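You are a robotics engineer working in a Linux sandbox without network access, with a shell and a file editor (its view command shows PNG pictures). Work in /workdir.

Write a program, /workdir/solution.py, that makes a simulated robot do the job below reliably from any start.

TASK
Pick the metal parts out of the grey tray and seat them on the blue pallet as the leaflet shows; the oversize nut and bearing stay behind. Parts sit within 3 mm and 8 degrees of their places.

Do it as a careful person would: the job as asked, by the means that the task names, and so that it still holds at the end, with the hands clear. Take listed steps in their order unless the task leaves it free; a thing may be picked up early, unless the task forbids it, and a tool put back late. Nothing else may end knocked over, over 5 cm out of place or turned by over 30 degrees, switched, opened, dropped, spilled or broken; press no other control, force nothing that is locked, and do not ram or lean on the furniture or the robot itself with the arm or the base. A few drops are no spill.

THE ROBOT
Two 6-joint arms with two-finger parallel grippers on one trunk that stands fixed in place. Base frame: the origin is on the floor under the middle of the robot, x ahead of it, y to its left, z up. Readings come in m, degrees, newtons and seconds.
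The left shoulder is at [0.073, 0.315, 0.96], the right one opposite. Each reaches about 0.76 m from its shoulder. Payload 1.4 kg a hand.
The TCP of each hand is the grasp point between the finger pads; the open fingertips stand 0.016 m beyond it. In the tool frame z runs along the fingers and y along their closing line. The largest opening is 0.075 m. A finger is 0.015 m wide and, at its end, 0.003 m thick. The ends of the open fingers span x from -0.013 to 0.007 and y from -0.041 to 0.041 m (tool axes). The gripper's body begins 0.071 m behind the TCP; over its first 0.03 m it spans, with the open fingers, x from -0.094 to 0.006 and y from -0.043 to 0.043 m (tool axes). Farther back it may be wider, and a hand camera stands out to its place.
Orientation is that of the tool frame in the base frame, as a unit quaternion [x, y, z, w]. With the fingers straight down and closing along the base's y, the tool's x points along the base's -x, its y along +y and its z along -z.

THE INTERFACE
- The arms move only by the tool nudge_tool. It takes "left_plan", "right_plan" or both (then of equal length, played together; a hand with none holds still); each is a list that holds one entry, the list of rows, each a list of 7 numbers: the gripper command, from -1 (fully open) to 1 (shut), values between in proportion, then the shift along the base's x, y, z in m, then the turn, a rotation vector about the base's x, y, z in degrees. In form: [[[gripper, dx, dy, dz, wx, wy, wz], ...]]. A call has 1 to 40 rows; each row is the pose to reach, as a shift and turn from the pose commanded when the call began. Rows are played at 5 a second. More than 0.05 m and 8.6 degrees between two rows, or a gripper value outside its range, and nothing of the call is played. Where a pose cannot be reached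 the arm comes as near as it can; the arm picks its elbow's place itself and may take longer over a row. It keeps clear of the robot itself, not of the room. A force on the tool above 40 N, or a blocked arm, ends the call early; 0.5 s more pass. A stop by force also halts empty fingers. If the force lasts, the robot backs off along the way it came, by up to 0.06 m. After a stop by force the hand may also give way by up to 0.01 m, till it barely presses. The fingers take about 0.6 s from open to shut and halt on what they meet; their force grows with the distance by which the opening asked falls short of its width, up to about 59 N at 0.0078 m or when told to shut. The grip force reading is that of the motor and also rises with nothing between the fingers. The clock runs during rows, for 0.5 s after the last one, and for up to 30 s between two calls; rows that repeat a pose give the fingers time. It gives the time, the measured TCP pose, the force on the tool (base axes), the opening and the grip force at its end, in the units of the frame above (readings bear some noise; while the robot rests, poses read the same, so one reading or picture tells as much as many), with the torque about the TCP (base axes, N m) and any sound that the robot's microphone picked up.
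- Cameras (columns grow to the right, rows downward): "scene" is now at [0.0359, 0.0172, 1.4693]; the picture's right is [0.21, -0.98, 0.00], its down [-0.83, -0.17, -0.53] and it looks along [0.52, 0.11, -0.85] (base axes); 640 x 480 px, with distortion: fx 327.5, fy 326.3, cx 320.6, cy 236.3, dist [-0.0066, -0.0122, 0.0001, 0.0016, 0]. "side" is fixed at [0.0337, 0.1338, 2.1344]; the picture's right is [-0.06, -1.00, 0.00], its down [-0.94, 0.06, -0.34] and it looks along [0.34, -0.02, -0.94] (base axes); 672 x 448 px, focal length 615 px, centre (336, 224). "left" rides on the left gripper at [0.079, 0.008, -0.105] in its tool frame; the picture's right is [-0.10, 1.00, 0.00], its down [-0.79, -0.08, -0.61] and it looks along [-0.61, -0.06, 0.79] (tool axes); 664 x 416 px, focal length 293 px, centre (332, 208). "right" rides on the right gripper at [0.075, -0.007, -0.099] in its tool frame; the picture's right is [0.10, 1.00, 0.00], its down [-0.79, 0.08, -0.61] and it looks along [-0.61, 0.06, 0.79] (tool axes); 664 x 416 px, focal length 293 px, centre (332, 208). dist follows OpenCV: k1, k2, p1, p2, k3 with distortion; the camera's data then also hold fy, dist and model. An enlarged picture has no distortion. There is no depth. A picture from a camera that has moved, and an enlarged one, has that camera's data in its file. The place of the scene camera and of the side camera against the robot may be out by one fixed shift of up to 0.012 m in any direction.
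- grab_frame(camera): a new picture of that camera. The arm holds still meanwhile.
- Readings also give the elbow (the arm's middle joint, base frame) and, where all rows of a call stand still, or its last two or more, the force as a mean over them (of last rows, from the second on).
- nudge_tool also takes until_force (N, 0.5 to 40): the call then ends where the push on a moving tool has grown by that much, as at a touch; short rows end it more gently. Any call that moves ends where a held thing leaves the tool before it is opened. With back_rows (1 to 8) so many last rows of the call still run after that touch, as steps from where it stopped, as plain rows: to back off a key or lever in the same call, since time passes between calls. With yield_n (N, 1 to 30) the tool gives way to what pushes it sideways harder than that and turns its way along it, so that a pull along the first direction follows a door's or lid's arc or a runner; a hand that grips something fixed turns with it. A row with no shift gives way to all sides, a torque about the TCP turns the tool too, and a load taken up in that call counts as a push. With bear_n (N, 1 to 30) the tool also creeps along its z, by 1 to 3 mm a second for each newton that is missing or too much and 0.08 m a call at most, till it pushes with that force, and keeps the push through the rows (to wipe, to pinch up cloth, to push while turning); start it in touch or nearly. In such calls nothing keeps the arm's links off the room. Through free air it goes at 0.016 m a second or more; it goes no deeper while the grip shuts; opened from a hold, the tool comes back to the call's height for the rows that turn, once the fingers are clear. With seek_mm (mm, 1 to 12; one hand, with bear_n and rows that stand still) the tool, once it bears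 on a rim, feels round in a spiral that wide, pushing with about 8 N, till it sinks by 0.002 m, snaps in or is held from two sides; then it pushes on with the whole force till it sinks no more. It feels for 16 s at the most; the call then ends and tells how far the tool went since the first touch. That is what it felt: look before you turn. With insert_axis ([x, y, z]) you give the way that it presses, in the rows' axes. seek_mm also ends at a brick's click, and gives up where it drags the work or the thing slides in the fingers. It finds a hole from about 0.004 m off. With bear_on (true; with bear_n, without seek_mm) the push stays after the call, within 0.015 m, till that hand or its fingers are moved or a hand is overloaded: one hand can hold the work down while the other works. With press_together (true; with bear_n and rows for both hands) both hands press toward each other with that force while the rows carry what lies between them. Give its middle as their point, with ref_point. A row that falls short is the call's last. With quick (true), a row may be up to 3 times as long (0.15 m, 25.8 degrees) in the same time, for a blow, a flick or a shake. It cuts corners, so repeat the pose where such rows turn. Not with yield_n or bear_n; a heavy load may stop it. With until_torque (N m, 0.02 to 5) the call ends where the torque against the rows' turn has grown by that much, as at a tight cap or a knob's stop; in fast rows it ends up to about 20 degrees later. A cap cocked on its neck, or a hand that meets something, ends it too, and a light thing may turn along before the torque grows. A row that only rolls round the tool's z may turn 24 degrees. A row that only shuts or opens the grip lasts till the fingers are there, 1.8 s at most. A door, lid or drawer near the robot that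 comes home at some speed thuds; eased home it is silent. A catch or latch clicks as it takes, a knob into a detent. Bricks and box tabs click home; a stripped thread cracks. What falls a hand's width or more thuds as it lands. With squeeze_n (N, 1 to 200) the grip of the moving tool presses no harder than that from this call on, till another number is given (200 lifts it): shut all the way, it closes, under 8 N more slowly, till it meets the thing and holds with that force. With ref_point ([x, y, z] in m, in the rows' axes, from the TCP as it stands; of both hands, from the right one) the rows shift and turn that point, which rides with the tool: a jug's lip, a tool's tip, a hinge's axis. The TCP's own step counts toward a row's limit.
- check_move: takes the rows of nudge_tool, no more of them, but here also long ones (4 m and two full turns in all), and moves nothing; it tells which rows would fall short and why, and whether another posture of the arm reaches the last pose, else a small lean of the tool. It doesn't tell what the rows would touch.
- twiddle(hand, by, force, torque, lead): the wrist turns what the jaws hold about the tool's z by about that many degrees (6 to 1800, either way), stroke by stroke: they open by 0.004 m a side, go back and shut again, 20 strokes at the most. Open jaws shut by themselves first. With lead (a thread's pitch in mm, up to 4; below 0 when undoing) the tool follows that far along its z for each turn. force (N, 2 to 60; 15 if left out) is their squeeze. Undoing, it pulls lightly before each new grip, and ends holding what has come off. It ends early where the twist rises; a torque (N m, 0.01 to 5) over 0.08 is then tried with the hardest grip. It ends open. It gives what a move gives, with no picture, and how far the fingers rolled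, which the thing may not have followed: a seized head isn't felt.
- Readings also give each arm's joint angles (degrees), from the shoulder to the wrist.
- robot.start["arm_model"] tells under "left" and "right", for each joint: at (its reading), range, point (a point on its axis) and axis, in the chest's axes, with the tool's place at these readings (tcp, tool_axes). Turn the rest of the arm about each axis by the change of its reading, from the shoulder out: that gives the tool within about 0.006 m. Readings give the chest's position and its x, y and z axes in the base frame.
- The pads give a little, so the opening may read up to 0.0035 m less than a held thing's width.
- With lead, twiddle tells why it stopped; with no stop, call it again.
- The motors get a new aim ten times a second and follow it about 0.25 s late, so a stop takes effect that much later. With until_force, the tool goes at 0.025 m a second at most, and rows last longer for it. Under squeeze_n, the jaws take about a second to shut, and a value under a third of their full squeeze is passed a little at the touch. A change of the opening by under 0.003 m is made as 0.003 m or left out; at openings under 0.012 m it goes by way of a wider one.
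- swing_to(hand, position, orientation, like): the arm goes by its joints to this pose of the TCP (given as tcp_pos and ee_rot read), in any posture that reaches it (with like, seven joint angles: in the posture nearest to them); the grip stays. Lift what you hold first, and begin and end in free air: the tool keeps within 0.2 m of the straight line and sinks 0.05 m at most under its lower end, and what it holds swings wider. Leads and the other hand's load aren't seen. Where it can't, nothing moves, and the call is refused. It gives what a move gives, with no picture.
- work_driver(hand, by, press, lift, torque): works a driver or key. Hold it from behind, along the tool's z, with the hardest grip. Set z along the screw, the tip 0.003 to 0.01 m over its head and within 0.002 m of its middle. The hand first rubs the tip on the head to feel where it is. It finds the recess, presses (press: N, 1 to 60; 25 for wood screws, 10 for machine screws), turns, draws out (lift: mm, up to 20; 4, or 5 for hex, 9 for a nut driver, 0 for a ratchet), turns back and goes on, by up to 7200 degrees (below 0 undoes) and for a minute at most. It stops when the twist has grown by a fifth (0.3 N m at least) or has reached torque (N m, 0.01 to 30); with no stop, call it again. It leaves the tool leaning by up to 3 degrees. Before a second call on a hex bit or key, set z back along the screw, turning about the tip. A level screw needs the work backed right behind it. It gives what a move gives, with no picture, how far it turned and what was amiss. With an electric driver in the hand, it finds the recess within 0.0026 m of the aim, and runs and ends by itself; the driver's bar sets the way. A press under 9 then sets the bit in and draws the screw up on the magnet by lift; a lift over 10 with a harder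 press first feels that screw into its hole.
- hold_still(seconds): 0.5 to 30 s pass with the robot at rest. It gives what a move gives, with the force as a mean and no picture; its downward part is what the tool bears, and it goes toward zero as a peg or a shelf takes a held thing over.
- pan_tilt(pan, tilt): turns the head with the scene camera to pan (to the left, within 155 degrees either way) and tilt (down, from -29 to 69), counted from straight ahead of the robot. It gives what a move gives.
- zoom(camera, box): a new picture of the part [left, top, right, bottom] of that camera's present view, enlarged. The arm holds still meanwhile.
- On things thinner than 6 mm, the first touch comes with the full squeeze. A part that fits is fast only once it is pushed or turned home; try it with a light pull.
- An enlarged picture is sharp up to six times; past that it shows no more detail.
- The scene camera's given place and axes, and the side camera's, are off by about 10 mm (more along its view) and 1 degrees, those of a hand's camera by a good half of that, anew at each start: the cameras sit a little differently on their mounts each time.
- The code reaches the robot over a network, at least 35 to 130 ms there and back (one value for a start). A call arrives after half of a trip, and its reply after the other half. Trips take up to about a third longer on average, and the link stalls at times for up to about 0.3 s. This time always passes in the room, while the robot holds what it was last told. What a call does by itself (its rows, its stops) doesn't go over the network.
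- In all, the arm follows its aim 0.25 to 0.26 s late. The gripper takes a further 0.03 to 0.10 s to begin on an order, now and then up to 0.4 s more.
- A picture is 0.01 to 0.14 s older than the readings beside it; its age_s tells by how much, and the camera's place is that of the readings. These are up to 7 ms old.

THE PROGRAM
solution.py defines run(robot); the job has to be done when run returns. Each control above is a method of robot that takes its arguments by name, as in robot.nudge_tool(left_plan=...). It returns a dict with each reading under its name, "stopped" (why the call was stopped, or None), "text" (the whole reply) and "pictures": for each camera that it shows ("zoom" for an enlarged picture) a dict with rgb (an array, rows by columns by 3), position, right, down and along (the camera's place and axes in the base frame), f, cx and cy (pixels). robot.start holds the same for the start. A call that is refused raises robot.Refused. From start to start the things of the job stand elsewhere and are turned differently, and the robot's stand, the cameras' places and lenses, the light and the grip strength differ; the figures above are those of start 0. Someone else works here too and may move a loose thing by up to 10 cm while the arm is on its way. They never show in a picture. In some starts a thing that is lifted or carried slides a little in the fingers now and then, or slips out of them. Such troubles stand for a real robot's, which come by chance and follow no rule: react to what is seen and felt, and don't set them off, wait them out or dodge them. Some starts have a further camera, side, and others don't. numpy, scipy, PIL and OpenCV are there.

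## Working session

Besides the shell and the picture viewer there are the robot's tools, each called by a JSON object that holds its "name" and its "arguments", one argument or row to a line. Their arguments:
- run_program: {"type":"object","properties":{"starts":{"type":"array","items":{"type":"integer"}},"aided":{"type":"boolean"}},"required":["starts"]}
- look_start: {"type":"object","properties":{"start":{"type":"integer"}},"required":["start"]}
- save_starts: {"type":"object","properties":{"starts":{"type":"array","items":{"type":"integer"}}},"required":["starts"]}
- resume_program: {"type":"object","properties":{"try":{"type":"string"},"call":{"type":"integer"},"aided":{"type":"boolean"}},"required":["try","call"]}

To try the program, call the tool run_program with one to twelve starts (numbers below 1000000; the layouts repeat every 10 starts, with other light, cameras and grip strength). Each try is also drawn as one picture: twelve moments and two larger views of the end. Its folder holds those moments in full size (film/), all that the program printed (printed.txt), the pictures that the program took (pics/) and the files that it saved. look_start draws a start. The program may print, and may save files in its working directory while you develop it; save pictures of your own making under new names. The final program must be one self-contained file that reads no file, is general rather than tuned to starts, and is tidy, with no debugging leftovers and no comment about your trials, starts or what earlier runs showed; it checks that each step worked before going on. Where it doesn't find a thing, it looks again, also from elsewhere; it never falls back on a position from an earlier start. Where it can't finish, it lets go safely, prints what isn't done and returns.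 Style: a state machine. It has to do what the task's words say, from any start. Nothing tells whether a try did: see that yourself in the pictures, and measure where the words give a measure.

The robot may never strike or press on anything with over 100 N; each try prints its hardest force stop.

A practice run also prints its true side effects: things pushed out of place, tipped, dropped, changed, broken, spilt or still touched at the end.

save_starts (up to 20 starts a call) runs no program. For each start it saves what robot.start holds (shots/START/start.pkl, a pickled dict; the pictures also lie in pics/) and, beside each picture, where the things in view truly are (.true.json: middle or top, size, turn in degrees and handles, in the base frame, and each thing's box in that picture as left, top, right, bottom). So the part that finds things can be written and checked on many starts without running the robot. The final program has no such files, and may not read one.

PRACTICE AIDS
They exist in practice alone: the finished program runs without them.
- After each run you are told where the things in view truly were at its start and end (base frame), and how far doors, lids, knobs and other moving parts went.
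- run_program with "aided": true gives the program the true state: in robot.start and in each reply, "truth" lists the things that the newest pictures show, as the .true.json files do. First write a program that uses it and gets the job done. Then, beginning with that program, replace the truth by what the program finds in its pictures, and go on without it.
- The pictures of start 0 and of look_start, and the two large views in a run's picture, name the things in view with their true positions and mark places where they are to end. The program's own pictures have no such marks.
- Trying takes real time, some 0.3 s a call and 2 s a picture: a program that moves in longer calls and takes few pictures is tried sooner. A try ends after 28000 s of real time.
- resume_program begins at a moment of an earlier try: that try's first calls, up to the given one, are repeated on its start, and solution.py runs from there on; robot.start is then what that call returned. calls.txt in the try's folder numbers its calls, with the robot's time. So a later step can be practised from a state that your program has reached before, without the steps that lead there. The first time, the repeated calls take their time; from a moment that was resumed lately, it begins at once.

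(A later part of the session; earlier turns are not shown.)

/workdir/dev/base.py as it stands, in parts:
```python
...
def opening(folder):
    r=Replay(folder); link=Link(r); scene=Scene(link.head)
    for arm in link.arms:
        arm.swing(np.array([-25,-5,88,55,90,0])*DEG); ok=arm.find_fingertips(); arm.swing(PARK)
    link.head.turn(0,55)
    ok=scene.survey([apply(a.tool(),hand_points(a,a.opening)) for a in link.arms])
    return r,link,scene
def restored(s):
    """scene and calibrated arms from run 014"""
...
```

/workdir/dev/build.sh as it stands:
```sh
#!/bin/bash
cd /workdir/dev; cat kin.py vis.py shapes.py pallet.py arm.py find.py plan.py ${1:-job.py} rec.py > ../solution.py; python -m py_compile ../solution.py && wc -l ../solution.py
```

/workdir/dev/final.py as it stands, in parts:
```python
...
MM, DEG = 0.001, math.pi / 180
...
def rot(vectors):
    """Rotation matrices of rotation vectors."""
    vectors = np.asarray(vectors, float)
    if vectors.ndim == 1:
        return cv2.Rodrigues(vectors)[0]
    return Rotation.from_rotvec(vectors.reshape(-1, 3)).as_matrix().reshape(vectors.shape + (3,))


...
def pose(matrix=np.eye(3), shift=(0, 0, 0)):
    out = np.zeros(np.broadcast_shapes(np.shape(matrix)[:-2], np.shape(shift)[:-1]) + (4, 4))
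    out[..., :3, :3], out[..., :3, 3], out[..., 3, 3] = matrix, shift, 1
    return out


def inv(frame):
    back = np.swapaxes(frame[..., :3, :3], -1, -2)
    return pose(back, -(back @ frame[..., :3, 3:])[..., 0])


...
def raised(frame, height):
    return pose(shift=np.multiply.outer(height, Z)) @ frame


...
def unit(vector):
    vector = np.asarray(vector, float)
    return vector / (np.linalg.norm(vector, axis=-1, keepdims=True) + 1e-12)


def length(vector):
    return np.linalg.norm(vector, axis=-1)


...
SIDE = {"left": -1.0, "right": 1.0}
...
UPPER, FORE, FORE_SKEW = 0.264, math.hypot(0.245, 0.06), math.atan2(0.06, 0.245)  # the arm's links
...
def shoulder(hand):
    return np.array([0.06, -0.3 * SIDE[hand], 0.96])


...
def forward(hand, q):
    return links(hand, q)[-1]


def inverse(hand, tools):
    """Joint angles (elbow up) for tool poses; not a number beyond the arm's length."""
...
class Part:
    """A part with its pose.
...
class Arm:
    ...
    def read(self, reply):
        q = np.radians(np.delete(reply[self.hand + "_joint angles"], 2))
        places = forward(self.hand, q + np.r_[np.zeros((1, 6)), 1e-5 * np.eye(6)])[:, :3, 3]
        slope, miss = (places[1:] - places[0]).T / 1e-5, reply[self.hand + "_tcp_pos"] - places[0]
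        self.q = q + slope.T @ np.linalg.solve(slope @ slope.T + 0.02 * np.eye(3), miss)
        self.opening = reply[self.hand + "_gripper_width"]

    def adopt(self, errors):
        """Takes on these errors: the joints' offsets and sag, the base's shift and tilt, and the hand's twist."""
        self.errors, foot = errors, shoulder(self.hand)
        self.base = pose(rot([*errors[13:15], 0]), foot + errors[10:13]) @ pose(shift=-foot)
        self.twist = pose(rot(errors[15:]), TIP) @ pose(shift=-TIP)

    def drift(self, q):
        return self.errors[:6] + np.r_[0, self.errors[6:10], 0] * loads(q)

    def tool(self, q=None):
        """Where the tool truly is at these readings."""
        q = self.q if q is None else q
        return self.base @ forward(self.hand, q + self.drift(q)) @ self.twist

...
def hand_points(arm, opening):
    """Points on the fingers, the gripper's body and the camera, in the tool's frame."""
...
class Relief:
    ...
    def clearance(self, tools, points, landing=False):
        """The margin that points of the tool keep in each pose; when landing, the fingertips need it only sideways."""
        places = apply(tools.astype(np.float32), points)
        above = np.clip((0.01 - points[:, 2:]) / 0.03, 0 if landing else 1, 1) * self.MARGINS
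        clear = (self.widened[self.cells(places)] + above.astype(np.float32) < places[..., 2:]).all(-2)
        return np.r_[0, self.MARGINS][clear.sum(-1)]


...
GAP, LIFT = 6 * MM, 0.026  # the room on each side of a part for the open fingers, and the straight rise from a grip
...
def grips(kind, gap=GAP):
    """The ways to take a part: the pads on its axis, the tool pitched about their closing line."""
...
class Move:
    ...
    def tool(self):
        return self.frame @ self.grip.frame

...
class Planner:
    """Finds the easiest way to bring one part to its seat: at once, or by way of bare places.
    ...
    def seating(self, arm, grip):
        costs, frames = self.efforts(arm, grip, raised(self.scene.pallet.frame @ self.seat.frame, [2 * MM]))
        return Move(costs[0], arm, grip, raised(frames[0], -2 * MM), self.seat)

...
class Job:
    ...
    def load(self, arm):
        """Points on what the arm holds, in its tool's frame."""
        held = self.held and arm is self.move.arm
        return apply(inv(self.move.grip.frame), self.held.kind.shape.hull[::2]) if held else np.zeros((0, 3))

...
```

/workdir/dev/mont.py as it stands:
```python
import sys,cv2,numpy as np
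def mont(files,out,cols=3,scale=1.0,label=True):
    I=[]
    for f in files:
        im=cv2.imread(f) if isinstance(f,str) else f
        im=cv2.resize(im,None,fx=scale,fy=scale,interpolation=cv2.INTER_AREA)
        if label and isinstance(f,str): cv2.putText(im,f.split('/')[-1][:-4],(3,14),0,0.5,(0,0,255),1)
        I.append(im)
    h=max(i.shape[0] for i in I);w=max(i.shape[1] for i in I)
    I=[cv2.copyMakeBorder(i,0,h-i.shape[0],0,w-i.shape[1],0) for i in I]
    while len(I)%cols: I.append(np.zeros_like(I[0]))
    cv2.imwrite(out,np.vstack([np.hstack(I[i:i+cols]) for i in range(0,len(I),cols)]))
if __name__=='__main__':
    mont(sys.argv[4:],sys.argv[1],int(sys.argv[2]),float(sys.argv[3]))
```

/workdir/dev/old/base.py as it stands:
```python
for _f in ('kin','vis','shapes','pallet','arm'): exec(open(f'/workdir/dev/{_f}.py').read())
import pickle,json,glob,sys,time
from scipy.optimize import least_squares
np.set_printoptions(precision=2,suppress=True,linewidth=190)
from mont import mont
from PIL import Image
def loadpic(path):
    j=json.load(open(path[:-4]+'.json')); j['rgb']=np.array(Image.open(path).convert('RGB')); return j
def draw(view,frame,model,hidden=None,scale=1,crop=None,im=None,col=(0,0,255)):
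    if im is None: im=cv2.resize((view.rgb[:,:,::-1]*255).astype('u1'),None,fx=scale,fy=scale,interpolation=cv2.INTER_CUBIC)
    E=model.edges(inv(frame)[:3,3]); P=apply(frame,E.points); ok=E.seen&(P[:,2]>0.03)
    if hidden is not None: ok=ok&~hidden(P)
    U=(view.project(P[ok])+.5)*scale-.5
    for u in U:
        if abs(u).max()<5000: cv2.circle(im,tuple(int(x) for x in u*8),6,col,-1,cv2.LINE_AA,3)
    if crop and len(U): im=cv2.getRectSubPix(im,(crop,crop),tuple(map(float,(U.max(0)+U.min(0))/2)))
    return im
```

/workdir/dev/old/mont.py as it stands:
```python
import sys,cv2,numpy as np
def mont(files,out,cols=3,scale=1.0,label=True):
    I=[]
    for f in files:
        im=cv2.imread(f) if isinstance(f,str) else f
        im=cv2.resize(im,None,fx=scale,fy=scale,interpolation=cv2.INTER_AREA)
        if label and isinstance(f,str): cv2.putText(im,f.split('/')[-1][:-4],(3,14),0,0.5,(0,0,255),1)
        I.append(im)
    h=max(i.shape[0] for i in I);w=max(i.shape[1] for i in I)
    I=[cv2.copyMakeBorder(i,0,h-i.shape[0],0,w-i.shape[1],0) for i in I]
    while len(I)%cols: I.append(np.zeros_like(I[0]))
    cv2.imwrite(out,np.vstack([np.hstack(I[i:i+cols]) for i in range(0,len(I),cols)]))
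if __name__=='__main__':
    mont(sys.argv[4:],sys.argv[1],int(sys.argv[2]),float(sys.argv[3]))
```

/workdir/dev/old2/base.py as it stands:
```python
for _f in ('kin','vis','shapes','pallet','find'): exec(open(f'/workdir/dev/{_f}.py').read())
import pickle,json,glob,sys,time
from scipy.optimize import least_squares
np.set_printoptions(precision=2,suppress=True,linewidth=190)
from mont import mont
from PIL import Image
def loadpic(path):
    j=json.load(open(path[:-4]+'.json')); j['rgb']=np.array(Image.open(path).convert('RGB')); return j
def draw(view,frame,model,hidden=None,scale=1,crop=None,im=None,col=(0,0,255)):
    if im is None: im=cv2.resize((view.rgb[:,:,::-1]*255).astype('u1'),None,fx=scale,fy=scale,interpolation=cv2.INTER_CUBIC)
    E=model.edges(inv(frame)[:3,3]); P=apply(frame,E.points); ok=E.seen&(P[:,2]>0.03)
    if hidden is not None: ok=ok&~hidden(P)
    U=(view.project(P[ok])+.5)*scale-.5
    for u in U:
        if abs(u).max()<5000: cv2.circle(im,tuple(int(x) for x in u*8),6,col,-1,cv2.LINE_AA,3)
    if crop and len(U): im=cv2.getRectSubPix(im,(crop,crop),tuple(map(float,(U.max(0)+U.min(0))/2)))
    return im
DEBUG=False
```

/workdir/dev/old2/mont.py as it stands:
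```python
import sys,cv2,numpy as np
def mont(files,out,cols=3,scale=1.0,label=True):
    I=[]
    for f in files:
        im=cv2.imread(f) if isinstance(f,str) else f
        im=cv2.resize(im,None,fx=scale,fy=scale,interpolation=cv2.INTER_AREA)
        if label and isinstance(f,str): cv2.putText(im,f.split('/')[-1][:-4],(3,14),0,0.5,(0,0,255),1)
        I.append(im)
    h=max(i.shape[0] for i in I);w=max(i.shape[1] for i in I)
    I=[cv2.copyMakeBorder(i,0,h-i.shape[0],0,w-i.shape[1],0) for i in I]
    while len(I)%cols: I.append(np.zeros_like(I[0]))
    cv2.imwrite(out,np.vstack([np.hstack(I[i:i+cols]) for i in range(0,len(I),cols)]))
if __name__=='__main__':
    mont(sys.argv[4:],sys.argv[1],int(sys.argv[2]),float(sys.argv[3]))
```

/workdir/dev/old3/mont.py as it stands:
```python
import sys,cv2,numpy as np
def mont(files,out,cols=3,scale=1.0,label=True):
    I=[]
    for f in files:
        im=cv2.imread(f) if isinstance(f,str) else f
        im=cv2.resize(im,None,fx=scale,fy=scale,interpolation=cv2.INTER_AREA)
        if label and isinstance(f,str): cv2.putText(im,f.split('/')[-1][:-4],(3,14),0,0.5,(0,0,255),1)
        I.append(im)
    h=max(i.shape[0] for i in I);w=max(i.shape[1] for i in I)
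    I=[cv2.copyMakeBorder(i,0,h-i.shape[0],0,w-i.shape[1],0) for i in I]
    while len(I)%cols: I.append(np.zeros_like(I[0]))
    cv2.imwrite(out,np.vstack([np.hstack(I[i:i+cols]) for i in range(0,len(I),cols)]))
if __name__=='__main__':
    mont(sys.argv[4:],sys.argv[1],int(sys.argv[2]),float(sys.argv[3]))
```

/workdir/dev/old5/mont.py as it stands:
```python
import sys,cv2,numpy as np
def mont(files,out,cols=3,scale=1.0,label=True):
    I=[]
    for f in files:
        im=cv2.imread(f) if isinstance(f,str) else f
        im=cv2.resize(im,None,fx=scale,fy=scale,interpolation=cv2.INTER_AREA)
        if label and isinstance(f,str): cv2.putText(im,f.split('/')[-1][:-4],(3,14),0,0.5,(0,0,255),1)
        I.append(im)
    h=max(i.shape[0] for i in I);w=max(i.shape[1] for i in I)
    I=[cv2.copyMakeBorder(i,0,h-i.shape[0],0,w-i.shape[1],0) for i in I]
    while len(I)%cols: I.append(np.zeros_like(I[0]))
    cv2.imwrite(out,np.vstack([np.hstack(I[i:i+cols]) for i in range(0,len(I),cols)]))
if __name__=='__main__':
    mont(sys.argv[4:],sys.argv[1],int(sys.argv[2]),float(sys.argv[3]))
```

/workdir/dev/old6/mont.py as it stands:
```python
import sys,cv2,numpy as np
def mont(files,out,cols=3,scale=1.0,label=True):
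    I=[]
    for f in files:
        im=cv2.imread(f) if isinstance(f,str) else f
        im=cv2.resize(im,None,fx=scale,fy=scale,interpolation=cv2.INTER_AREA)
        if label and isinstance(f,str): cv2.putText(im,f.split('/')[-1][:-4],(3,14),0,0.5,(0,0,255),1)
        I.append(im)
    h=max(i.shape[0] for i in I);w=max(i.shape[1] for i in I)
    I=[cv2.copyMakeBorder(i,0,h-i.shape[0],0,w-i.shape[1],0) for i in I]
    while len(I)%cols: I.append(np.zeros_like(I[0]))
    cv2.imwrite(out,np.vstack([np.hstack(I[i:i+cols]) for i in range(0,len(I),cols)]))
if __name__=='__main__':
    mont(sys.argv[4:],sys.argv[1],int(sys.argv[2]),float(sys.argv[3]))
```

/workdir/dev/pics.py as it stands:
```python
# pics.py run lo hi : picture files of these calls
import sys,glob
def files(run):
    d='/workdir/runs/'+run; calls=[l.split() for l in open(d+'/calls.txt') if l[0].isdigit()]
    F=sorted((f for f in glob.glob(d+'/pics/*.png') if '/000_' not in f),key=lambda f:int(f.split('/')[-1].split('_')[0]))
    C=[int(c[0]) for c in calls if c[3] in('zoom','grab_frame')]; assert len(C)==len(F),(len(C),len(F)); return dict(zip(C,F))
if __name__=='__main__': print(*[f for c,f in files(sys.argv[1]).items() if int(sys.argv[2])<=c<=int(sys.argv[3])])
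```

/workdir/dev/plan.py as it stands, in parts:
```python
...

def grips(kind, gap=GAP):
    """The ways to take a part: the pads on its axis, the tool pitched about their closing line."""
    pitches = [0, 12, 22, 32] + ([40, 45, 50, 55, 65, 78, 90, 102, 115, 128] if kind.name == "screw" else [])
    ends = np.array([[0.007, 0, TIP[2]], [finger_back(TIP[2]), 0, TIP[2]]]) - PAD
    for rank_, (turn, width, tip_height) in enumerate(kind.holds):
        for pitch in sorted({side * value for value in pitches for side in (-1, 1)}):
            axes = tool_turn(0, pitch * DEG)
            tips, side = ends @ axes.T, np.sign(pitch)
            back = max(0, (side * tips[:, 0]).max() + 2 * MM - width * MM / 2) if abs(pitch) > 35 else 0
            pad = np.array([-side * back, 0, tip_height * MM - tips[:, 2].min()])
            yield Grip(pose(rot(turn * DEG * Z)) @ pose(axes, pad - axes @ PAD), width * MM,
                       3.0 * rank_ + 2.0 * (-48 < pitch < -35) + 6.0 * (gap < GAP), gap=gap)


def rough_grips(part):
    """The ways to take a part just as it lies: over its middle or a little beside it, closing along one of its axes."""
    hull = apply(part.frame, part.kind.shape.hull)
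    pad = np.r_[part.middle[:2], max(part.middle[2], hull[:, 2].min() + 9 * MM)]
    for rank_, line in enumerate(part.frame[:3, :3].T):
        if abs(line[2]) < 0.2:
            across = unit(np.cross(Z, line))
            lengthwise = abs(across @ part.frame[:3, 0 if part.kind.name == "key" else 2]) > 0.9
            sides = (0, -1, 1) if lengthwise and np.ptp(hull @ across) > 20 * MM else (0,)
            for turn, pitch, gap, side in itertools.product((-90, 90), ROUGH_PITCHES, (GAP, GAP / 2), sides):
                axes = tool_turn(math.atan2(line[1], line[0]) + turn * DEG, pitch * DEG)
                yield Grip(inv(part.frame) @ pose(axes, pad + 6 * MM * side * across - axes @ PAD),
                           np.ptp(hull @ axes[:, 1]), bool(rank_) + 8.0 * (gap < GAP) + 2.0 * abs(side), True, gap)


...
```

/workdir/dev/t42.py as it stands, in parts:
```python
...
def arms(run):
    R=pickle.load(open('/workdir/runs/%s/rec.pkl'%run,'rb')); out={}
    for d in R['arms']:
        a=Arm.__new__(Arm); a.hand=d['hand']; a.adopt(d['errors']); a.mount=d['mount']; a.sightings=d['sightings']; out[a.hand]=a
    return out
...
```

```bash
cd /workdir/dev; export OMP_NUM_THREADS=1; cat > reach1.py <<'E'
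exec(open('/workdir/dev/base.py').read())
link,scene=restored(2)
scene.parts=[]
def at(x,y,yaw,filled):
    scene.pallet.frame=pose(rot(yaw*DEG*Z),[x,y,scene.deck.height])
    for i,s in enumerate(scene.pallet.seats): s.filled=i<filled
for a in link.arms: a.adopt(a.errors*0); a.offset=np.zeros(3)
scene.tall[:]=0
at(.551,-.223,171,8)
for i in (8,9):
  seat=scene.pallet.seats[i]
  part=Part(seat.kind,np.eye(4))
  P=Planner(link.arms,scene,part,seat)
  print(seat.kind.name,(scene.pallet.frame@seat.frame)[:3,3])
  for arm in link.arms:
    print(arm.hand,[(round(math.degrees(math.copysign(math.acos(min(1,-g.frame[2,2])),-g.frame[2,0]))),round(P.seating(arm,g).cost,1)) for g in P.grips])
  arm=link.arms[1]
  for g in P.grips:
    T=scene.pallet.frame@seat.frame@seat.kind.turns@g.frame
    print(round(math.degrees(math.copysign(math.acos(min(1,-g.frame[2,2])),-g.frame[2,0]))),'elbow',inverse('right',T)[:,2]/DEG,'j6',inverse('right',T)[:,5]/DEG,'room',P.relief.clearance(T,hand_points(arm,g.opening),True)*1e3)
print('limit',(FORE_SKEW+.14+.12)/DEG,(FORE_SKEW+.14)/DEG,FORE_SKEW/DEG)
E
python reach1.py
cd /workdir/runs; python - <<'E'
import glob,pickle,numpy as np
out=[]
for f in sorted(glob.glob('/workdir/runs/0[2-4]*/rec.pkl')):
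    try: R=pickle.load(open(f,'rb'))
    except Exception as e: continue
    P=[(np.array(t['centre']),t['yaw']) for n,k,a in R['log'] for t in a.get('truth') or [] if 'pallet' in (t.get('name') or t.get('thing'))]
    if P and np.linalg.norm(P[0][0]-P[-1][0])>.01: print(f.split('/')[-2],P[0][0][:2],P[0][1],P[-1][0][:2],P[-1][1])
E
```

```text
021_start28 [ 0.459 -0.278] 152.0 [ 0.471 -0.216] 152.0
027_start69 [ 0.432 -0.32 ] 145.0 [ 0.372 -0.337] 141.0
030_start108 [ 0.459 -0.278] 152.0 [ 0.487 -0.194] 150.0
040_start125 [ 0.419 -0.241] -160.0 [ 0.331 -0.209] -158.0Traceback (most recent call last):
  File "/workdir/dev/reach1.py", line 2, in <module>
    link,scene=restored(2)
               ~~~~~~~~^^^
  File "<string>", line 42, in restored
  File "<string>", line 22, in __init__
FileNotFoundError: [Errno 2] No such file or directory: '/workdir/runs/014_start2/rec.pkl'
```

```bash
cd /workdir/dev; export OMP_NUM_THREADS=1; ls ../runs | tr '\n' ' ' | cut -c1-1500; df -h /workdir | tail -1; cat > mkscene.py <<'E'
# a pickled bare scene for offline planning
exec(open('/workdir/dev/base.py').read())
def bare_scene(run='045_start134'):
    r,link,scene=opening('/workdir/runs/'+run)
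    return link,scene
E
sed -i 's/^link,scene=restored(2)/exec(open("\/workdir\/dev\/mkscene.py").read()); link,scene=bare_scene()/' reach1.py; python reach1.py
```

```text
002_start1 003_start1 004_start1 005_start1 006_start1 007_start0 007_start3 007_start4 008_start2 008_start5 009_start2 009_start7 010_start2 011_start2 012_start2 012_start7 013_start0 014_start10 014_start11 014_start12 014_start13 014_start14 014_start15 014_start16 014_start17 014_start18 014_start19 015_start0 016_start0 016_start3 017_start17 017_start3 018_start13 019_start20 019_start21 019_start22 019_start23 019_start24 019_start25 019_start26 019_start27 019_start28 019_start29 020_start1 021_start22 021_start28 022_start30 022_start31 022_start32 022_start33 022_start34 022_start35 022_start36 022_start37 022_start38 022_start39 023_start40 023_start41 023_start42 023_start43 023_start44 023_start45 024_start46 024_start47 024_start48 024_start49 024_start50 024_start51 024_start52 024_start53 024_start54 024_start55 025_start51 025_start53 026_start56 026_start57 026_start58 026_start59 026_start60 026_start61 026_start62 026_start63 026_start64 026_start65 026_start66 026_start67 027_start68 027_start69 027_start70 027_start71 027_start72 027_start73 027_start74 027_start75 027_start76 027_start77 027_start78 027_start79 028_start69 028_start74 028_start80 028_start81 028_start82 028_start83 028_start84 028_start85 028_start86 028_start87 028_start88 028_start89 029_start100 029_start101 029_start90 029_start91 029_start92 029_start93 029_start94 029_start95 029_start96 029_start97 029_start98 029_start99 030_start102 030_start103 030_start104 030_start105 030_
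/dev/vda        252G   17G   65G  20% /
nut [ 0.66 -0.18  0.77]
left [(-32, np.float64(inf)), (-22, np.float64(inf)), (-12, np.float64(inf)), (0, np.float64(inf)), (12, np.float64(inf)), (22, np.float64(inf)), (32, np.float64(inf))]
right [(-32, np.float64(inf)), (-22, np.float64(inf)), (-12, np.float64(inf)), (0, np.float64(inf)), (12, np.float64(inf)), (22, np.float64(inf)), (32, np.float64(1.4))]
-32 elbow [80.88 64.33   nan   nan   nan   nan] j6 [-158.27  135.19   64.93   14.04  -29.11  -87.23] room [ 0.  0.  0. 14. 14.  0.]
-22 elbow [65.44 48.49   nan   nan   nan   nan] j6 [-157.55  134.63   68.98   15.8   -32.39  -89.95] room [ 6.  2.  4. 14. 14. 10.]
-12 elbow [39.76   nan   nan   nan   nan   nan] j6 [-157.62  135.2    72.38   17.28  -35.11  -92.63] room [14.  6.  6. 14. 14. 14.]
0 elbow [nan nan nan nan nan nan] j6 [-158.58  137.12   75.93   18.61  -37.58  -96.  ] room [10. 14. 14. 10. 14. 14.]
12 elbow [nan nan nan nan nan nan] j6 [-160.3   140.19   79.16   19.34  -39.12  -99.76] room [10. 14. 14. 10. 14. 14.]
22 elbow [nan nan nan nan nan nan] j6 [-162.19  143.54   81.77   19.39  -39.58 -103.43] room [10. 14. 14. 10. 14. 14.]
32 elbow [  nan   nan   nan 41.52   nan   nan] j6 [-164.39  147.56   84.45   18.85  -39.13 -107.86] room [14. 14. 10. 14.  6. 10.]
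nut [ 0.6  -0.18  0.77]
left [(-32, np.float64(inf)), (-22, np.float64(inf)), (-12, np.float64(inf)), (0, np.float64(inf)), (12, np.float64(inf)), (22, np.float64(inf)), (32, np.float64(inf))]
right [(-32, np.float64(inf)), (-22, np.float64(inf)), (-12, np.float64(inf)), (0, np.float64(inf)), (12, np.float64(inf)), (22, np.float64(0.6)), (32, np.float64(0.9))]
-32 elbow [97.5  86.68   nan   nan   nan   nan] j6 [-155.67  136.37   65.75   15.11  -27.26  -83.85] room [4. 0. 0. 6. 2. 0.]
-22 elbow [85.5  76.05   nan   nan   nan   nan] j6 [-155.05  135.97   69.95   17.04  -30.46  -87.05] room [ 6.  0.  0. 10. 10. 10.]
-12 elbow [69.6  61.65   nan   nan   nan   nan] j6 [-155.28  136.71   73.54   18.68  -33.15  -90.09] room [14.  6.  6. 14. 24. 14.]
0 elbow [38.43 30.19   nan   nan   nan   nan] j6 [-156.49  138.79   77.38   20.19  -35.66  -93.81] room [10. 14. 14. 14. 24. 14.]
12 elbow [nan nan nan nan nan nan] j6 [-158.48  141.99   80.96   21.09  -37.3   -97.86] room [10. 14. 14. 14. 14. 14.]
22 elbow [  nan   nan   nan 46.9  39.99   nan] j6 [-160.61  145.38   83.96   21.27  -37.87 -101.73] room [14. 24. 14. 14. 14. 14.]
32 elbow [  nan   nan   nan 70.51 63.14   nan] j6 [-163.06  149.38   87.16   20.8   -37.56 -106.33] room [14. 24.  6. 14. 14.  6.]
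limit 28.657687785192643 21.782194243622765 13.760785111791238
```

```bash
cd /workdir/dev; cp final.py good_046.py; sed -i 's/^LIMIT=.*/LIMIT=560/' rec.py; ./build.sh
```

```text
2377 ../solution.py
```

{"name": "run_program", "arguments": {
  "starts": [144],
  "aided": true
}}

```text
start 144: the program ran to its end; ended at 933 s after 561 calls; force stops 0; side effects: kit nut is still touched; picture: runs/047_start144/film.png
truly, at the start (base frame, m): kit pallet middle [0.517, -0.282, 0.761], turned 170.0 degrees; cap screw middle [0.533, 0.283, 0.812], turned 4.0 degrees; cap screw middle [0.513, 0.058, 0.812], turned -18.0 degrees; bronze bush middle [0.609, 0.29, 0.817], turned -94.0 degrees; bronze bush middle [0.523, 0.132, 0.817], turned -94.0 degrees; shaft collar middle [0.588, 0.031, 0.811], turned 106.0 degrees; shaft collar middle [0.456, 0.173, 0.811], turned -19.0 degrees; toothed pulley middle [0.522, 0.204, 0.817], turned -94.0 degrees; ball bearing middle [0.455, 0.239, 0.811], turned -94.0 degrees; steel nut middle [0.603, 0.16, 0.811], turned -80.0 degrees; steel nut middle [0.453, 0.303, 0.811], turned -53.0 degrees; parallel key middle [0.598, 0.221, 0.81], turned -32.0 degrees; parallel key middle [0.443, 0.049, 0.81], turned 10.0 degrees; oversize nut middle [0.438, 0.116, 0.813], turned -74.0 degrees; oversize bearing middle [0.585, 0.097, 0.811], turned -94.0 degrees; grey picking tray middle [0.518, 0.168, 0.799], turned -4.0 degrees
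truly, at the end (base frame, m): kit pallet middle [0.517, -0.282, 0.761], turned 170.0 degrees; cap screw middle [0.603, -0.351, 0.775], turned 95.0 degrees; cap screw middle [0.548, -0.341, 0.775], turned 54.0 degrees; bronze bush middle [0.417, -0.32, 0.777], turned -163.0 degrees; bronze bush middle [0.478, -0.33, 0.777], turned -156.0 degrees; shaft collar middle [0.556, -0.289, 0.772], turned 162.0 degrees; shaft collar middle [0.612, -0.298, 0.772], turned -100.0 degrees; toothed pulley middle [0.491, -0.277, 0.778], turned -153.0 degrees; ball bearing middle [0.426, -0.268, 0.767], turned 149.0 degrees; steel nut middle [0.572, -0.236, 0.767], turned 50.0 degrees; steel nut middle [0.623, -0.245, 0.766], turned 171.0 degrees; parallel key middle [0.598, 0.221, 0.81], turned -32.0 degrees; parallel key middle [0.443, 0.049, 0.81], turned 10.0 degrees; leaflet middle [0.839, -0.097, 0.873], turned -90.0 degrees; oversize bearing middle [0.585, 0.097, 0.811], turned -94.0 degrees; oversize nut middle [0.438, 0.116, 0.813], turned -74.0 degrees
LIMIT
real 823 cpu 118
```

```bash
cd /workdir/runs/046_start144; python ../../dev/mont.py /tmp/a.png 3 0.66 pics/517_scene.png pics/518_zoom.png pics/519_zoom.png pics/521_*t.png pics/522_zoom.png pics/527_*t.png; awk '$1>440 && $1<520' calls.txt | awk '{printf "%s:%s:%s ", $1,int($2),substr($4,1,1)}'
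```

```text
441:776:z 442:776:z 443:777:z 444:782:n 445:782:g 446:783:z 447:786:n 448:787:n 449:788:n 450:789:n 451:793:n 452:793:z 453:793:g 454:796:n 455:796:z 456:796:g 457:798:n 458:799:n 459:801:n 460:802:n 461:803:n 462:804:n 463:806:n 464:812:n 465:812:s 466:812:g 467:812:z 468:813:z 469:818:n 470:818:g 471:819:z 472:821:n 473:822:n 474:824:n 475:825:n 476:832:n 477:834:n 478:834:g 479:837:n 480:838:n 481:839:n 482:840:n 483:841:n 484:843:n 485:850:n 486:853:n 487:854:s 488:854:g 489:854:z 490:854:z 491:855:z 492:861:n 493:861:g 494:862:z 495:865:n 496:866:n 497:868:n 498:869:n 499:873:n 500:873:z 501:873:g 502:875:n 503:875:z 504:875:g 505:877:n 506:879:n 507:880:n 508:882:n 509:883:n 510:885:n 511:885:n 512:887:n 513:888:n 514:889:n 515:893:n 516:894:s 517:894:g 518:894:z 519:895:z [ WARN:0@0.009] global loadsave.cpp:275 findDecoder imread_('pics/517_scene.png'): can't open/read file: check file path/integrity
Traceback (most recent call last):
  File "/workdir/runs/046_start144/../../dev/mont.py", line 14, in <module>
    mont(sys.argv[4:],sys.argv[1],int(sys.argv[2]),float(sys.argv[3]))
    ~~~~^^^^^^^^^^^^^^^^^^^^^^^^^^^^^^^^^^^^^^^^^^^^^^^^^^^^^^^^^^^^^^
  File "/workdir/runs/046_start144/../../dev/mont.py", line 6, in mont
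    im=cv2.resize(im,None,fx=scale,fy=scale,interpolation=cv2.INTER_AREA)
cv2.error: OpenCV(4.12.0) /io/opencv/modules/imgproc/src/resize.cpp:4208: error: (-215:Assertion failed) !ssize.empty() in function 'resize'
```

View /tmp/a.png

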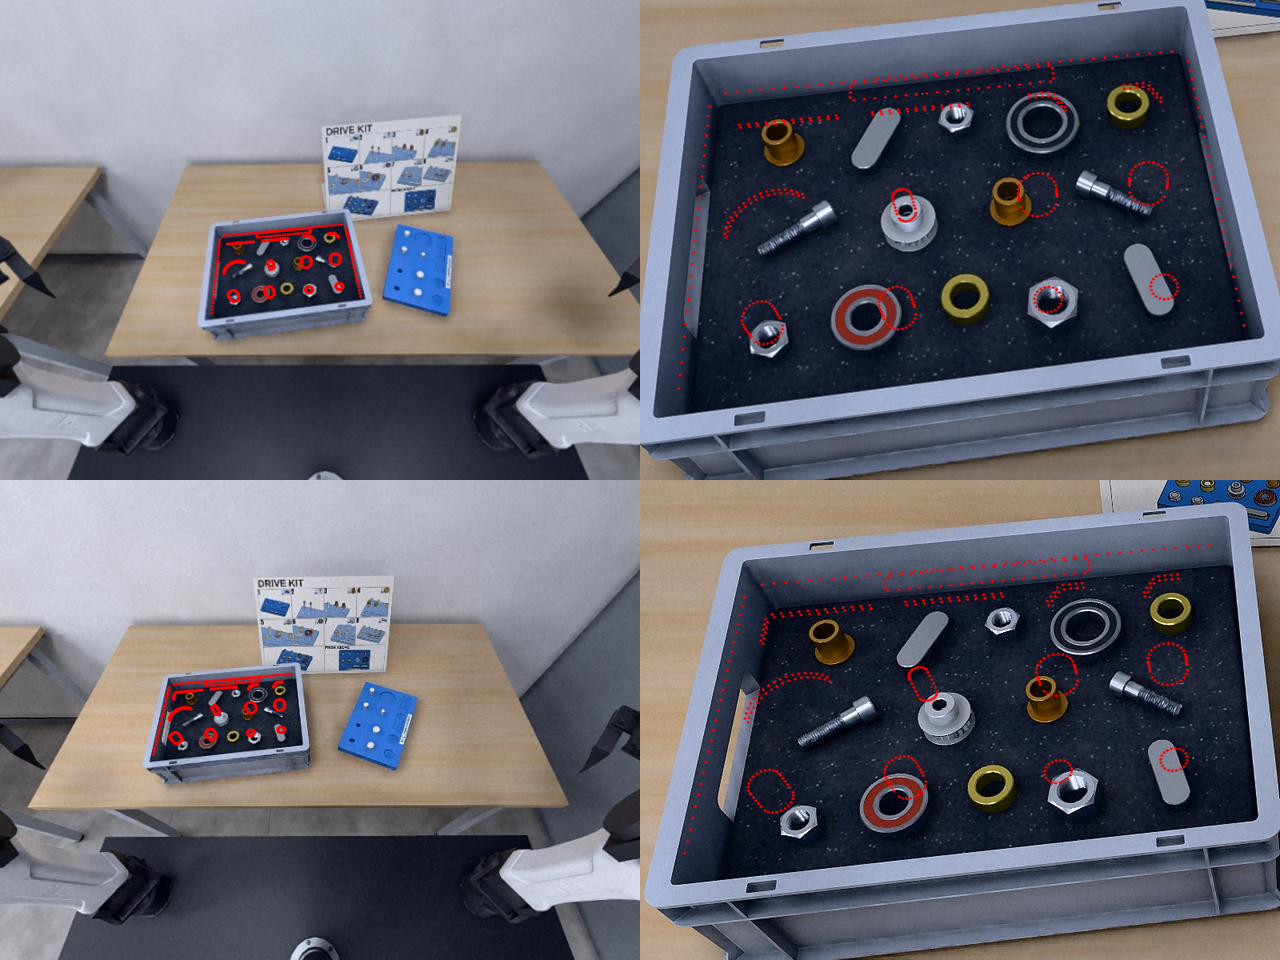

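```bash
cd /workdir/dev; python mont.py /tmp/b144.png 4 0.5 $(python pics.py 046_start144 488 545 | cut -d' ' -f1-20); python pics.py 046_start144 488 545 | tr ' ' '\n' | xargs -n1 basename | tr '\n' ' '
```

```text
529_scene.png 530_zoom.png 531_zoom.png 532_zoom.png 534_right.png 535_zoom.png 541_zoom.png 542_right.png 544_zoom.png 545_right.png 558_scene.png 559_zoom.png 560_zoom.png 562_left.png 563_zoom.png 568_left.png 577_scene.png 578_zoom.png 579_zoom.png 580_zoom.png 582_left.png 583_zoom.png 
```

View /tmp/b144.png

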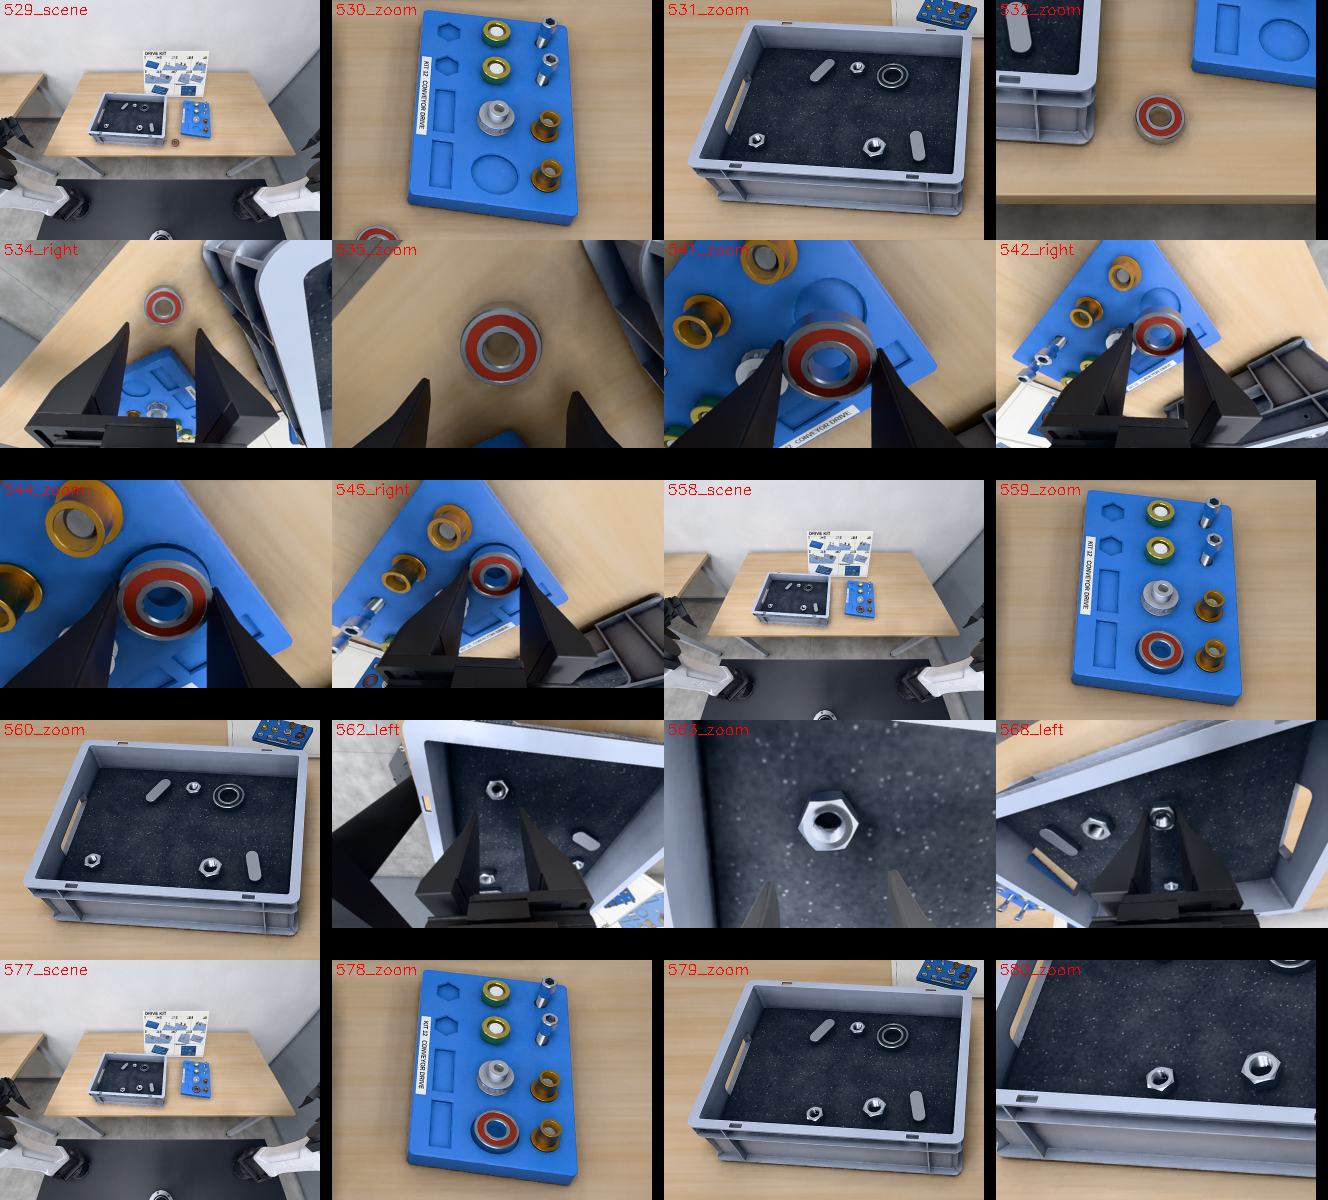

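```bash
cd /workdir/dev; sed -i 's/^LIMIT=.*/LIMIT=130/; s/^FILLED=.*/FILLED={8:8}/' rec.py; ./build.sh
```

```text
2377 ../solution.py
```

{"name": "resume_program", "arguments": {
  "try": "046_start144",
  "call": 516,
  "aided": true
}}

```text
start 144: the program ran to its end; ended at 1154 s after 134 calls; force stops 0; side effects: none; picture: runs/048_start144/film.png
truly, at the start (base frame, m): kit pallet middle [0.517, -0.282, 0.761], turned 170.0 degrees; cap screw middle [0.533, 0.283, 0.812], turned 4.0 degrees; cap screw middle [0.513, 0.058, 0.812], turned -18.0 degrees; bronze bush middle [0.609, 0.29, 0.817], turned -94.0 degrees; bronze bush middle [0.523, 0.132, 0.817], turned -94.0 degrees; shaft collar middle [0.588, 0.031, 0.811], turned 106.0 degrees; shaft collar middle [0.456, 0.173, 0.811], turned -19.0 degrees; toothed pulley middle [0.522, 0.204, 0.817], turned -94.0 degrees; ball bearing middle [0.455, 0.239, 0.811], turned -94.0 degrees; steel nut middle [0.603, 0.16, 0.811], turned -80.0 degrees; steel nut middle [0.453, 0.303, 0.811], turned -53.0 degrees; parallel key middle [0.598, 0.221, 0.81], turned -32.0 degrees; parallel key middle [0.443, 0.049, 0.81], turned 10.0 degrees; oversize nut middle [0.438, 0.116, 0.813], turned -74.0 degrees; oversize bearing middle [0.585, 0.097, 0.811], turned -94.0 degrees; grey picking tray middle [0.518, 0.168, 0.799], turned -4.0 degrees
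truly, at the end (base frame, m): kit pallet middle [0.551, -0.223, 0.761], turned 171.0 degrees; cap screw middle [0.637, -0.292, 0.775], turned 106.0 degrees; cap screw middle [0.582, -0.282, 0.775], turned 53.0 degrees; bronze bush middle [0.451, -0.262, 0.777], turned -106.0 degrees; bronze bush middle [0.513, -0.272, 0.777], turned -174.0 degrees; shaft collar middle [0.591, -0.229, 0.772], turned -97.0 degrees; shaft collar middle [0.646, -0.238, 0.772], turned -119.0 degrees; toothed pulley middle [0.525, -0.22, 0.778], turned -91.0 degrees; ball bearing middle [0.46, -0.211, 0.767], turned -160.0 degrees; steel nut middle [0.603, 0.16, 0.811], turned -80.0 degrees; steel nut middle [0.455, 0.234, 0.811], turned 46.0 degrees; parallel key middle [0.598, 0.221, 0.81], turned -32.0 degrees; parallel key middle [0.443, 0.049, 0.81], turned 10.0 degrees
LIMIT
real 177 cpu 45
```

```bash
cd /workdir/dev; export OMP_NUM_THREADS=1; python lg.py 048_start144 | cut -c1-300; cat > reach2.py <<'E'
exec(open('/workdir/dev/base.py').read())
exec(open("/workdir/dev/mkscene.py").read()); link,scene=bare_scene()
R=pickle.load(open('/workdir/runs/048_start144/rec.pkl','rb'))
for a,d in zip(link.arms,R['arms']):
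    a.adopt(d['errors']); a.mount=d['mount']; qs=np.array([s[0] for s in d['sightings']]); a.offset=(a.tool(qs)-forward(a.hand,qs))[:,:3,3].mean(0)
    print(a.hand,'errors',a.errors[:10]/DEG,a.errors[10:13]*1e3,'offset',a.offset*1e3)
known=[s[2] for s in R['arms'][1]['sightings']]
F=[v for v in R['views'] if v['what']=='sits']
print([v['prior'][:3,3] for v in F[:8]])
# pallet frame from the seated parts' priors
A=np.array([s.frame[:3,3] for s in scene.pallet.seats[:8]]); B=np.array([v['prior'][:3,3] for v in F[:8]])
Rm=Rotation.align_vectors(B-B.mean(0),A-A.mean(0))[0].as_matrix(); scene.pallet.frame=pose(Rm,B.mean(0)-Rm@A.mean(0)); print(scene.pallet.frame)
scene.deck.height=scene.pallet.frame[2,3]; scene.table.height=scene.deck.height-.025
for i,s in enumerate(scene.pallet.seats): s.filled=i<8
scene.parts=[]; scene.tall[:]=0
seat=scene.pallet.seats[8]; part=Part(seat.kind,np.eye(4)); P=Planner(link.arms,scene,part,seat); arm=link.arms[1]
g=P.grips[-1]
T=scene.pallet.frame@seat.frame@seat.kind.turns@g.frame
for h in (0.002,LIFT):
    t=raised(T[3],h); bent=inverse('right',inv(arm.base)@t@inv(arm.twist)); q=bent-arm.drift(bent)
    print(h,'bent',bent/DEG,'q',q/DEG,'nominal',inverse('right',pose(shift=-arm.offset)@t)/DEG)
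print(P.relief.clearance(T,hand_points(arm,g.opening),True))
pickle.dump((scene.pallet.frame,[(a.errors,a.mount,a.offset) for a in link.arms]),open('/tmp/s144.pkl','wb'))
E
python reach2.py
```

```text
== 048_start144
|calibrate| P.90[-2 -3 -8 -3 0 -5] P.88[-8 -2 -4 -0 1 -0] P.89 P.89 P.89 P.75 P.79 P.75 P.25[-12 -8 28 1 -8 2] P.81[1 -3 7 3 2 -0] P.84[0 -6 -2 -0 0 -0] P.81[-5 4 -3 1 0 0] P.76 P.91 P.89 P.90 
71 nut L0.1 a0 t0 j-73 @0.45,0.30,0.80 ROUGH0 P.81 T.82 . g26.6 > L0.0 a0 t0 j4 @0.50,0.18,0.80 ROUGH0 P.73 d-0 
92 nut L0.0 a0 t0 j4 @0.50,0.18,0.80 ROUGH0 P.76 T.81 . g26.6 > L0.0 a0 t0 j7 @0.43,0.18,0.80 ROUGH0 P.77 d-0 
112 nut L1.6 a0 t0 j6 @0.43,0.18,0.80 ROUGH0 P.79 T.79 . g26.6 > L0.1 a0 t0 j26 @0.46,0.23,0.80 ROUGH0 P.81 d0
left errors [-0.73  0.51  0.76  2.52 -0.98 -5.36  0.38 -0.21  0.38  0.03] [13.59 -4.83 -2.99] offset [ 4.19  3.51 -5.01]
right errors [ 0.21  0.17  0.31 -3.49  0.34  2.15  0.62 -0.62  0.57  0.25] [-12.56  -2.52  -0.84] offset [-3.38  2.58  4.61]
[array([ 0.64, -0.29,  0.75]), array([ 0.58, -0.28,  0.75]), array([ 0.51, -0.27,  0.76]), array([ 0.45, -0.26,  0.76]), array([ 0.65, -0.24,  0.76]), array([ 0.59, -0.23,  0.76]), array([ 0.53, -0.22,  0.76]), array([ 0.46, -0.21,  0.76])]
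[[-0.99 -0.16  0.    0.55]
 [ 0.16 -0.99 -0.   -0.22]
 [ 0.   -0.    1.    0.76]
 [ 0.    0.    0.    1.  ]]
0.002 bent [ 12.94  81.91  19.76  49.35 101.71  18.94] q [ 12.73  81.36  19.56  52.57 101.41  16.8 ] nominal [ 12.46  72.    39.57  38.24 101.14  18.37]
0.026 bent [ 12.93    nan    nan    nan 101.7   18.93] q [nan nan nan nan nan nan] nominal [ 12.46  70.74  36.59  42.47 101.14  18.37]
[0.01 0.01 0.01 0.01 0.01 0.01]
```

```bash
cd /workdir/dev; export OMP_NUM_THREADS=1; cat > reach3.py <<'E'
exec(open('/workdir/dev/base.py').read())
exec(open("/workdir/dev/mkscene.py").read()); link,scene=bare_scene()
import glob
cals=[]
for f in sorted(glob.glob('/workdir/runs/04[05]_*/rec.pkl')+glob.glob('/workdir/runs/048*/rec.pkl')):
    R=pickle.load(open(f,'rb')); c=[]
    for a,d in zip(link.arms,R['arms']):
        a.adopt(d['errors']); qs=np.array([s[0] for s in d['sightings']]); c.append((d['errors'],d['mount'],(a.tool(qs)-forward(a.hand,qs))[:,:3,3].mean(0)))
    cals.append(c)
L={0:(.513,-.117,-43,.53,.302,8),1:(.451,-.28,-18,.415,.107,7),2:(.468,-.264,64,.485,.147,1),3:(.433,-.393,93,.468,.046,0),4:(.517,-.282,170,.518,.168,-4),5:(.419,-.241,-160,.369,.229,1),6:(.506,-.187,-23,.486,.231,7),7:(.433,-.335,-11,.459,.051,-2),8:(.459,-.278,152,.443,.195,1),9:(.432,-.32,145,.418,.103,-2)}
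pickle.dump((cals,L),open('/tmp/cals.pkl','wb'))
src=open('/workdir/dev/plan.py').read(); g=src[src.index('def grips'):src.index('def rough_grips')]
exec(g.replace('def grips','def grips2').replace('[0, 12, 22, 32]','[0, 12, 22, 32, 38, 44, 50]'))
scene.parts=[]; scene.lumps=[]; scene.tall[:]=0
dice=np.random.default_rng(0); res=[]
def worst(x,y,yaw):
    scene.pallet.frame=pose(rot(yaw*DEG*Z),[x,y,scene.deck.height]); need=0; who=None
    for i,seat in enumerate(scene.pallet.seats):
        place=(scene.pallet.frame@seat.frame)[:3,3]
        if min(length((place-shoulder(h))[:2]) for h in SIDE)<.55: continue
        for j,s in enumerate(scene.pallet.seats): s.filled=j<i
        P=Planner(link.arms,scene,Part(seat.kind,np.eye(4)),seat)
        p=min([abs(round(math.degrees(math.acos(min(1,-g.frame[2,2]))))) for g in grips2(seat.kind) for a in link.arms if P.seating(a,g).cost<math.inf],default=99)
        if seat.kind.name=='screw' and p<99: p=min(p,32)
        if p>need: need,who=p,seat.kind.name
    return need,who
for n in range(300):
    l=n%10; x,y,yaw,tx,ty,tyaw=L[l]
    for a,(e,m,o) in zip(link.arms,cals[dice.integers(len(cals))]): a.adopt(e); a.mount=m; a.offset=o
    scene.tray.frame=pose(rot(tyaw*DEG*Z),[tx,ty,scene.tray.frame[2,3]])
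    r,t=(dice.uniform(.05,.1),dice.uniform(0,7)) if n>=40 else (0,0)
    x+=r*math.cos(t); y+=r*math.sin(t)
    w=worst(x,y,yaw); u=unit([x-.06,y+.3])*.04
    res.append((n>=40,w[0],worst(x-u[0],y-u[1],yaw)[0] if w[0]>32 else 0,l,w[1]))
print('unmoved',collections.Counter(r[1] for r in res if not r[0]))
print('moved',collections.Counter(r[1] for r in res if r[0]))
print('moved, pulled',collections.Counter((r[1],r[2]) for r in res if r[0] and r[1]>32))
print(collections.Counter((r[3],r[4]) for r in res if r[1]>32))
E
time python reach3.py
```

```text
unmoved Counter({0: 28, 22: 8, 32: 3, 12: 1})
moved Counter({0: 155, 32: 30, 38: 28, 22: 24, 44: 13, 12: 6, 50: 4})
moved, pulled Counter({(38, 32): 27, (44, 38): 7, (44, 32): 6, (50, 38): 3, (50, 44): 1, (38, 22): 1})
Counter({(0, 'bush'): 15, (6, 'bush'): 10, (4, 'nut'): 10, (4, 'collar'): 5, (8, 'nut'): 3, (2, 'key'): 2})
real	1m11.372s
user	1m8.465s
sys	0m3.389s
```

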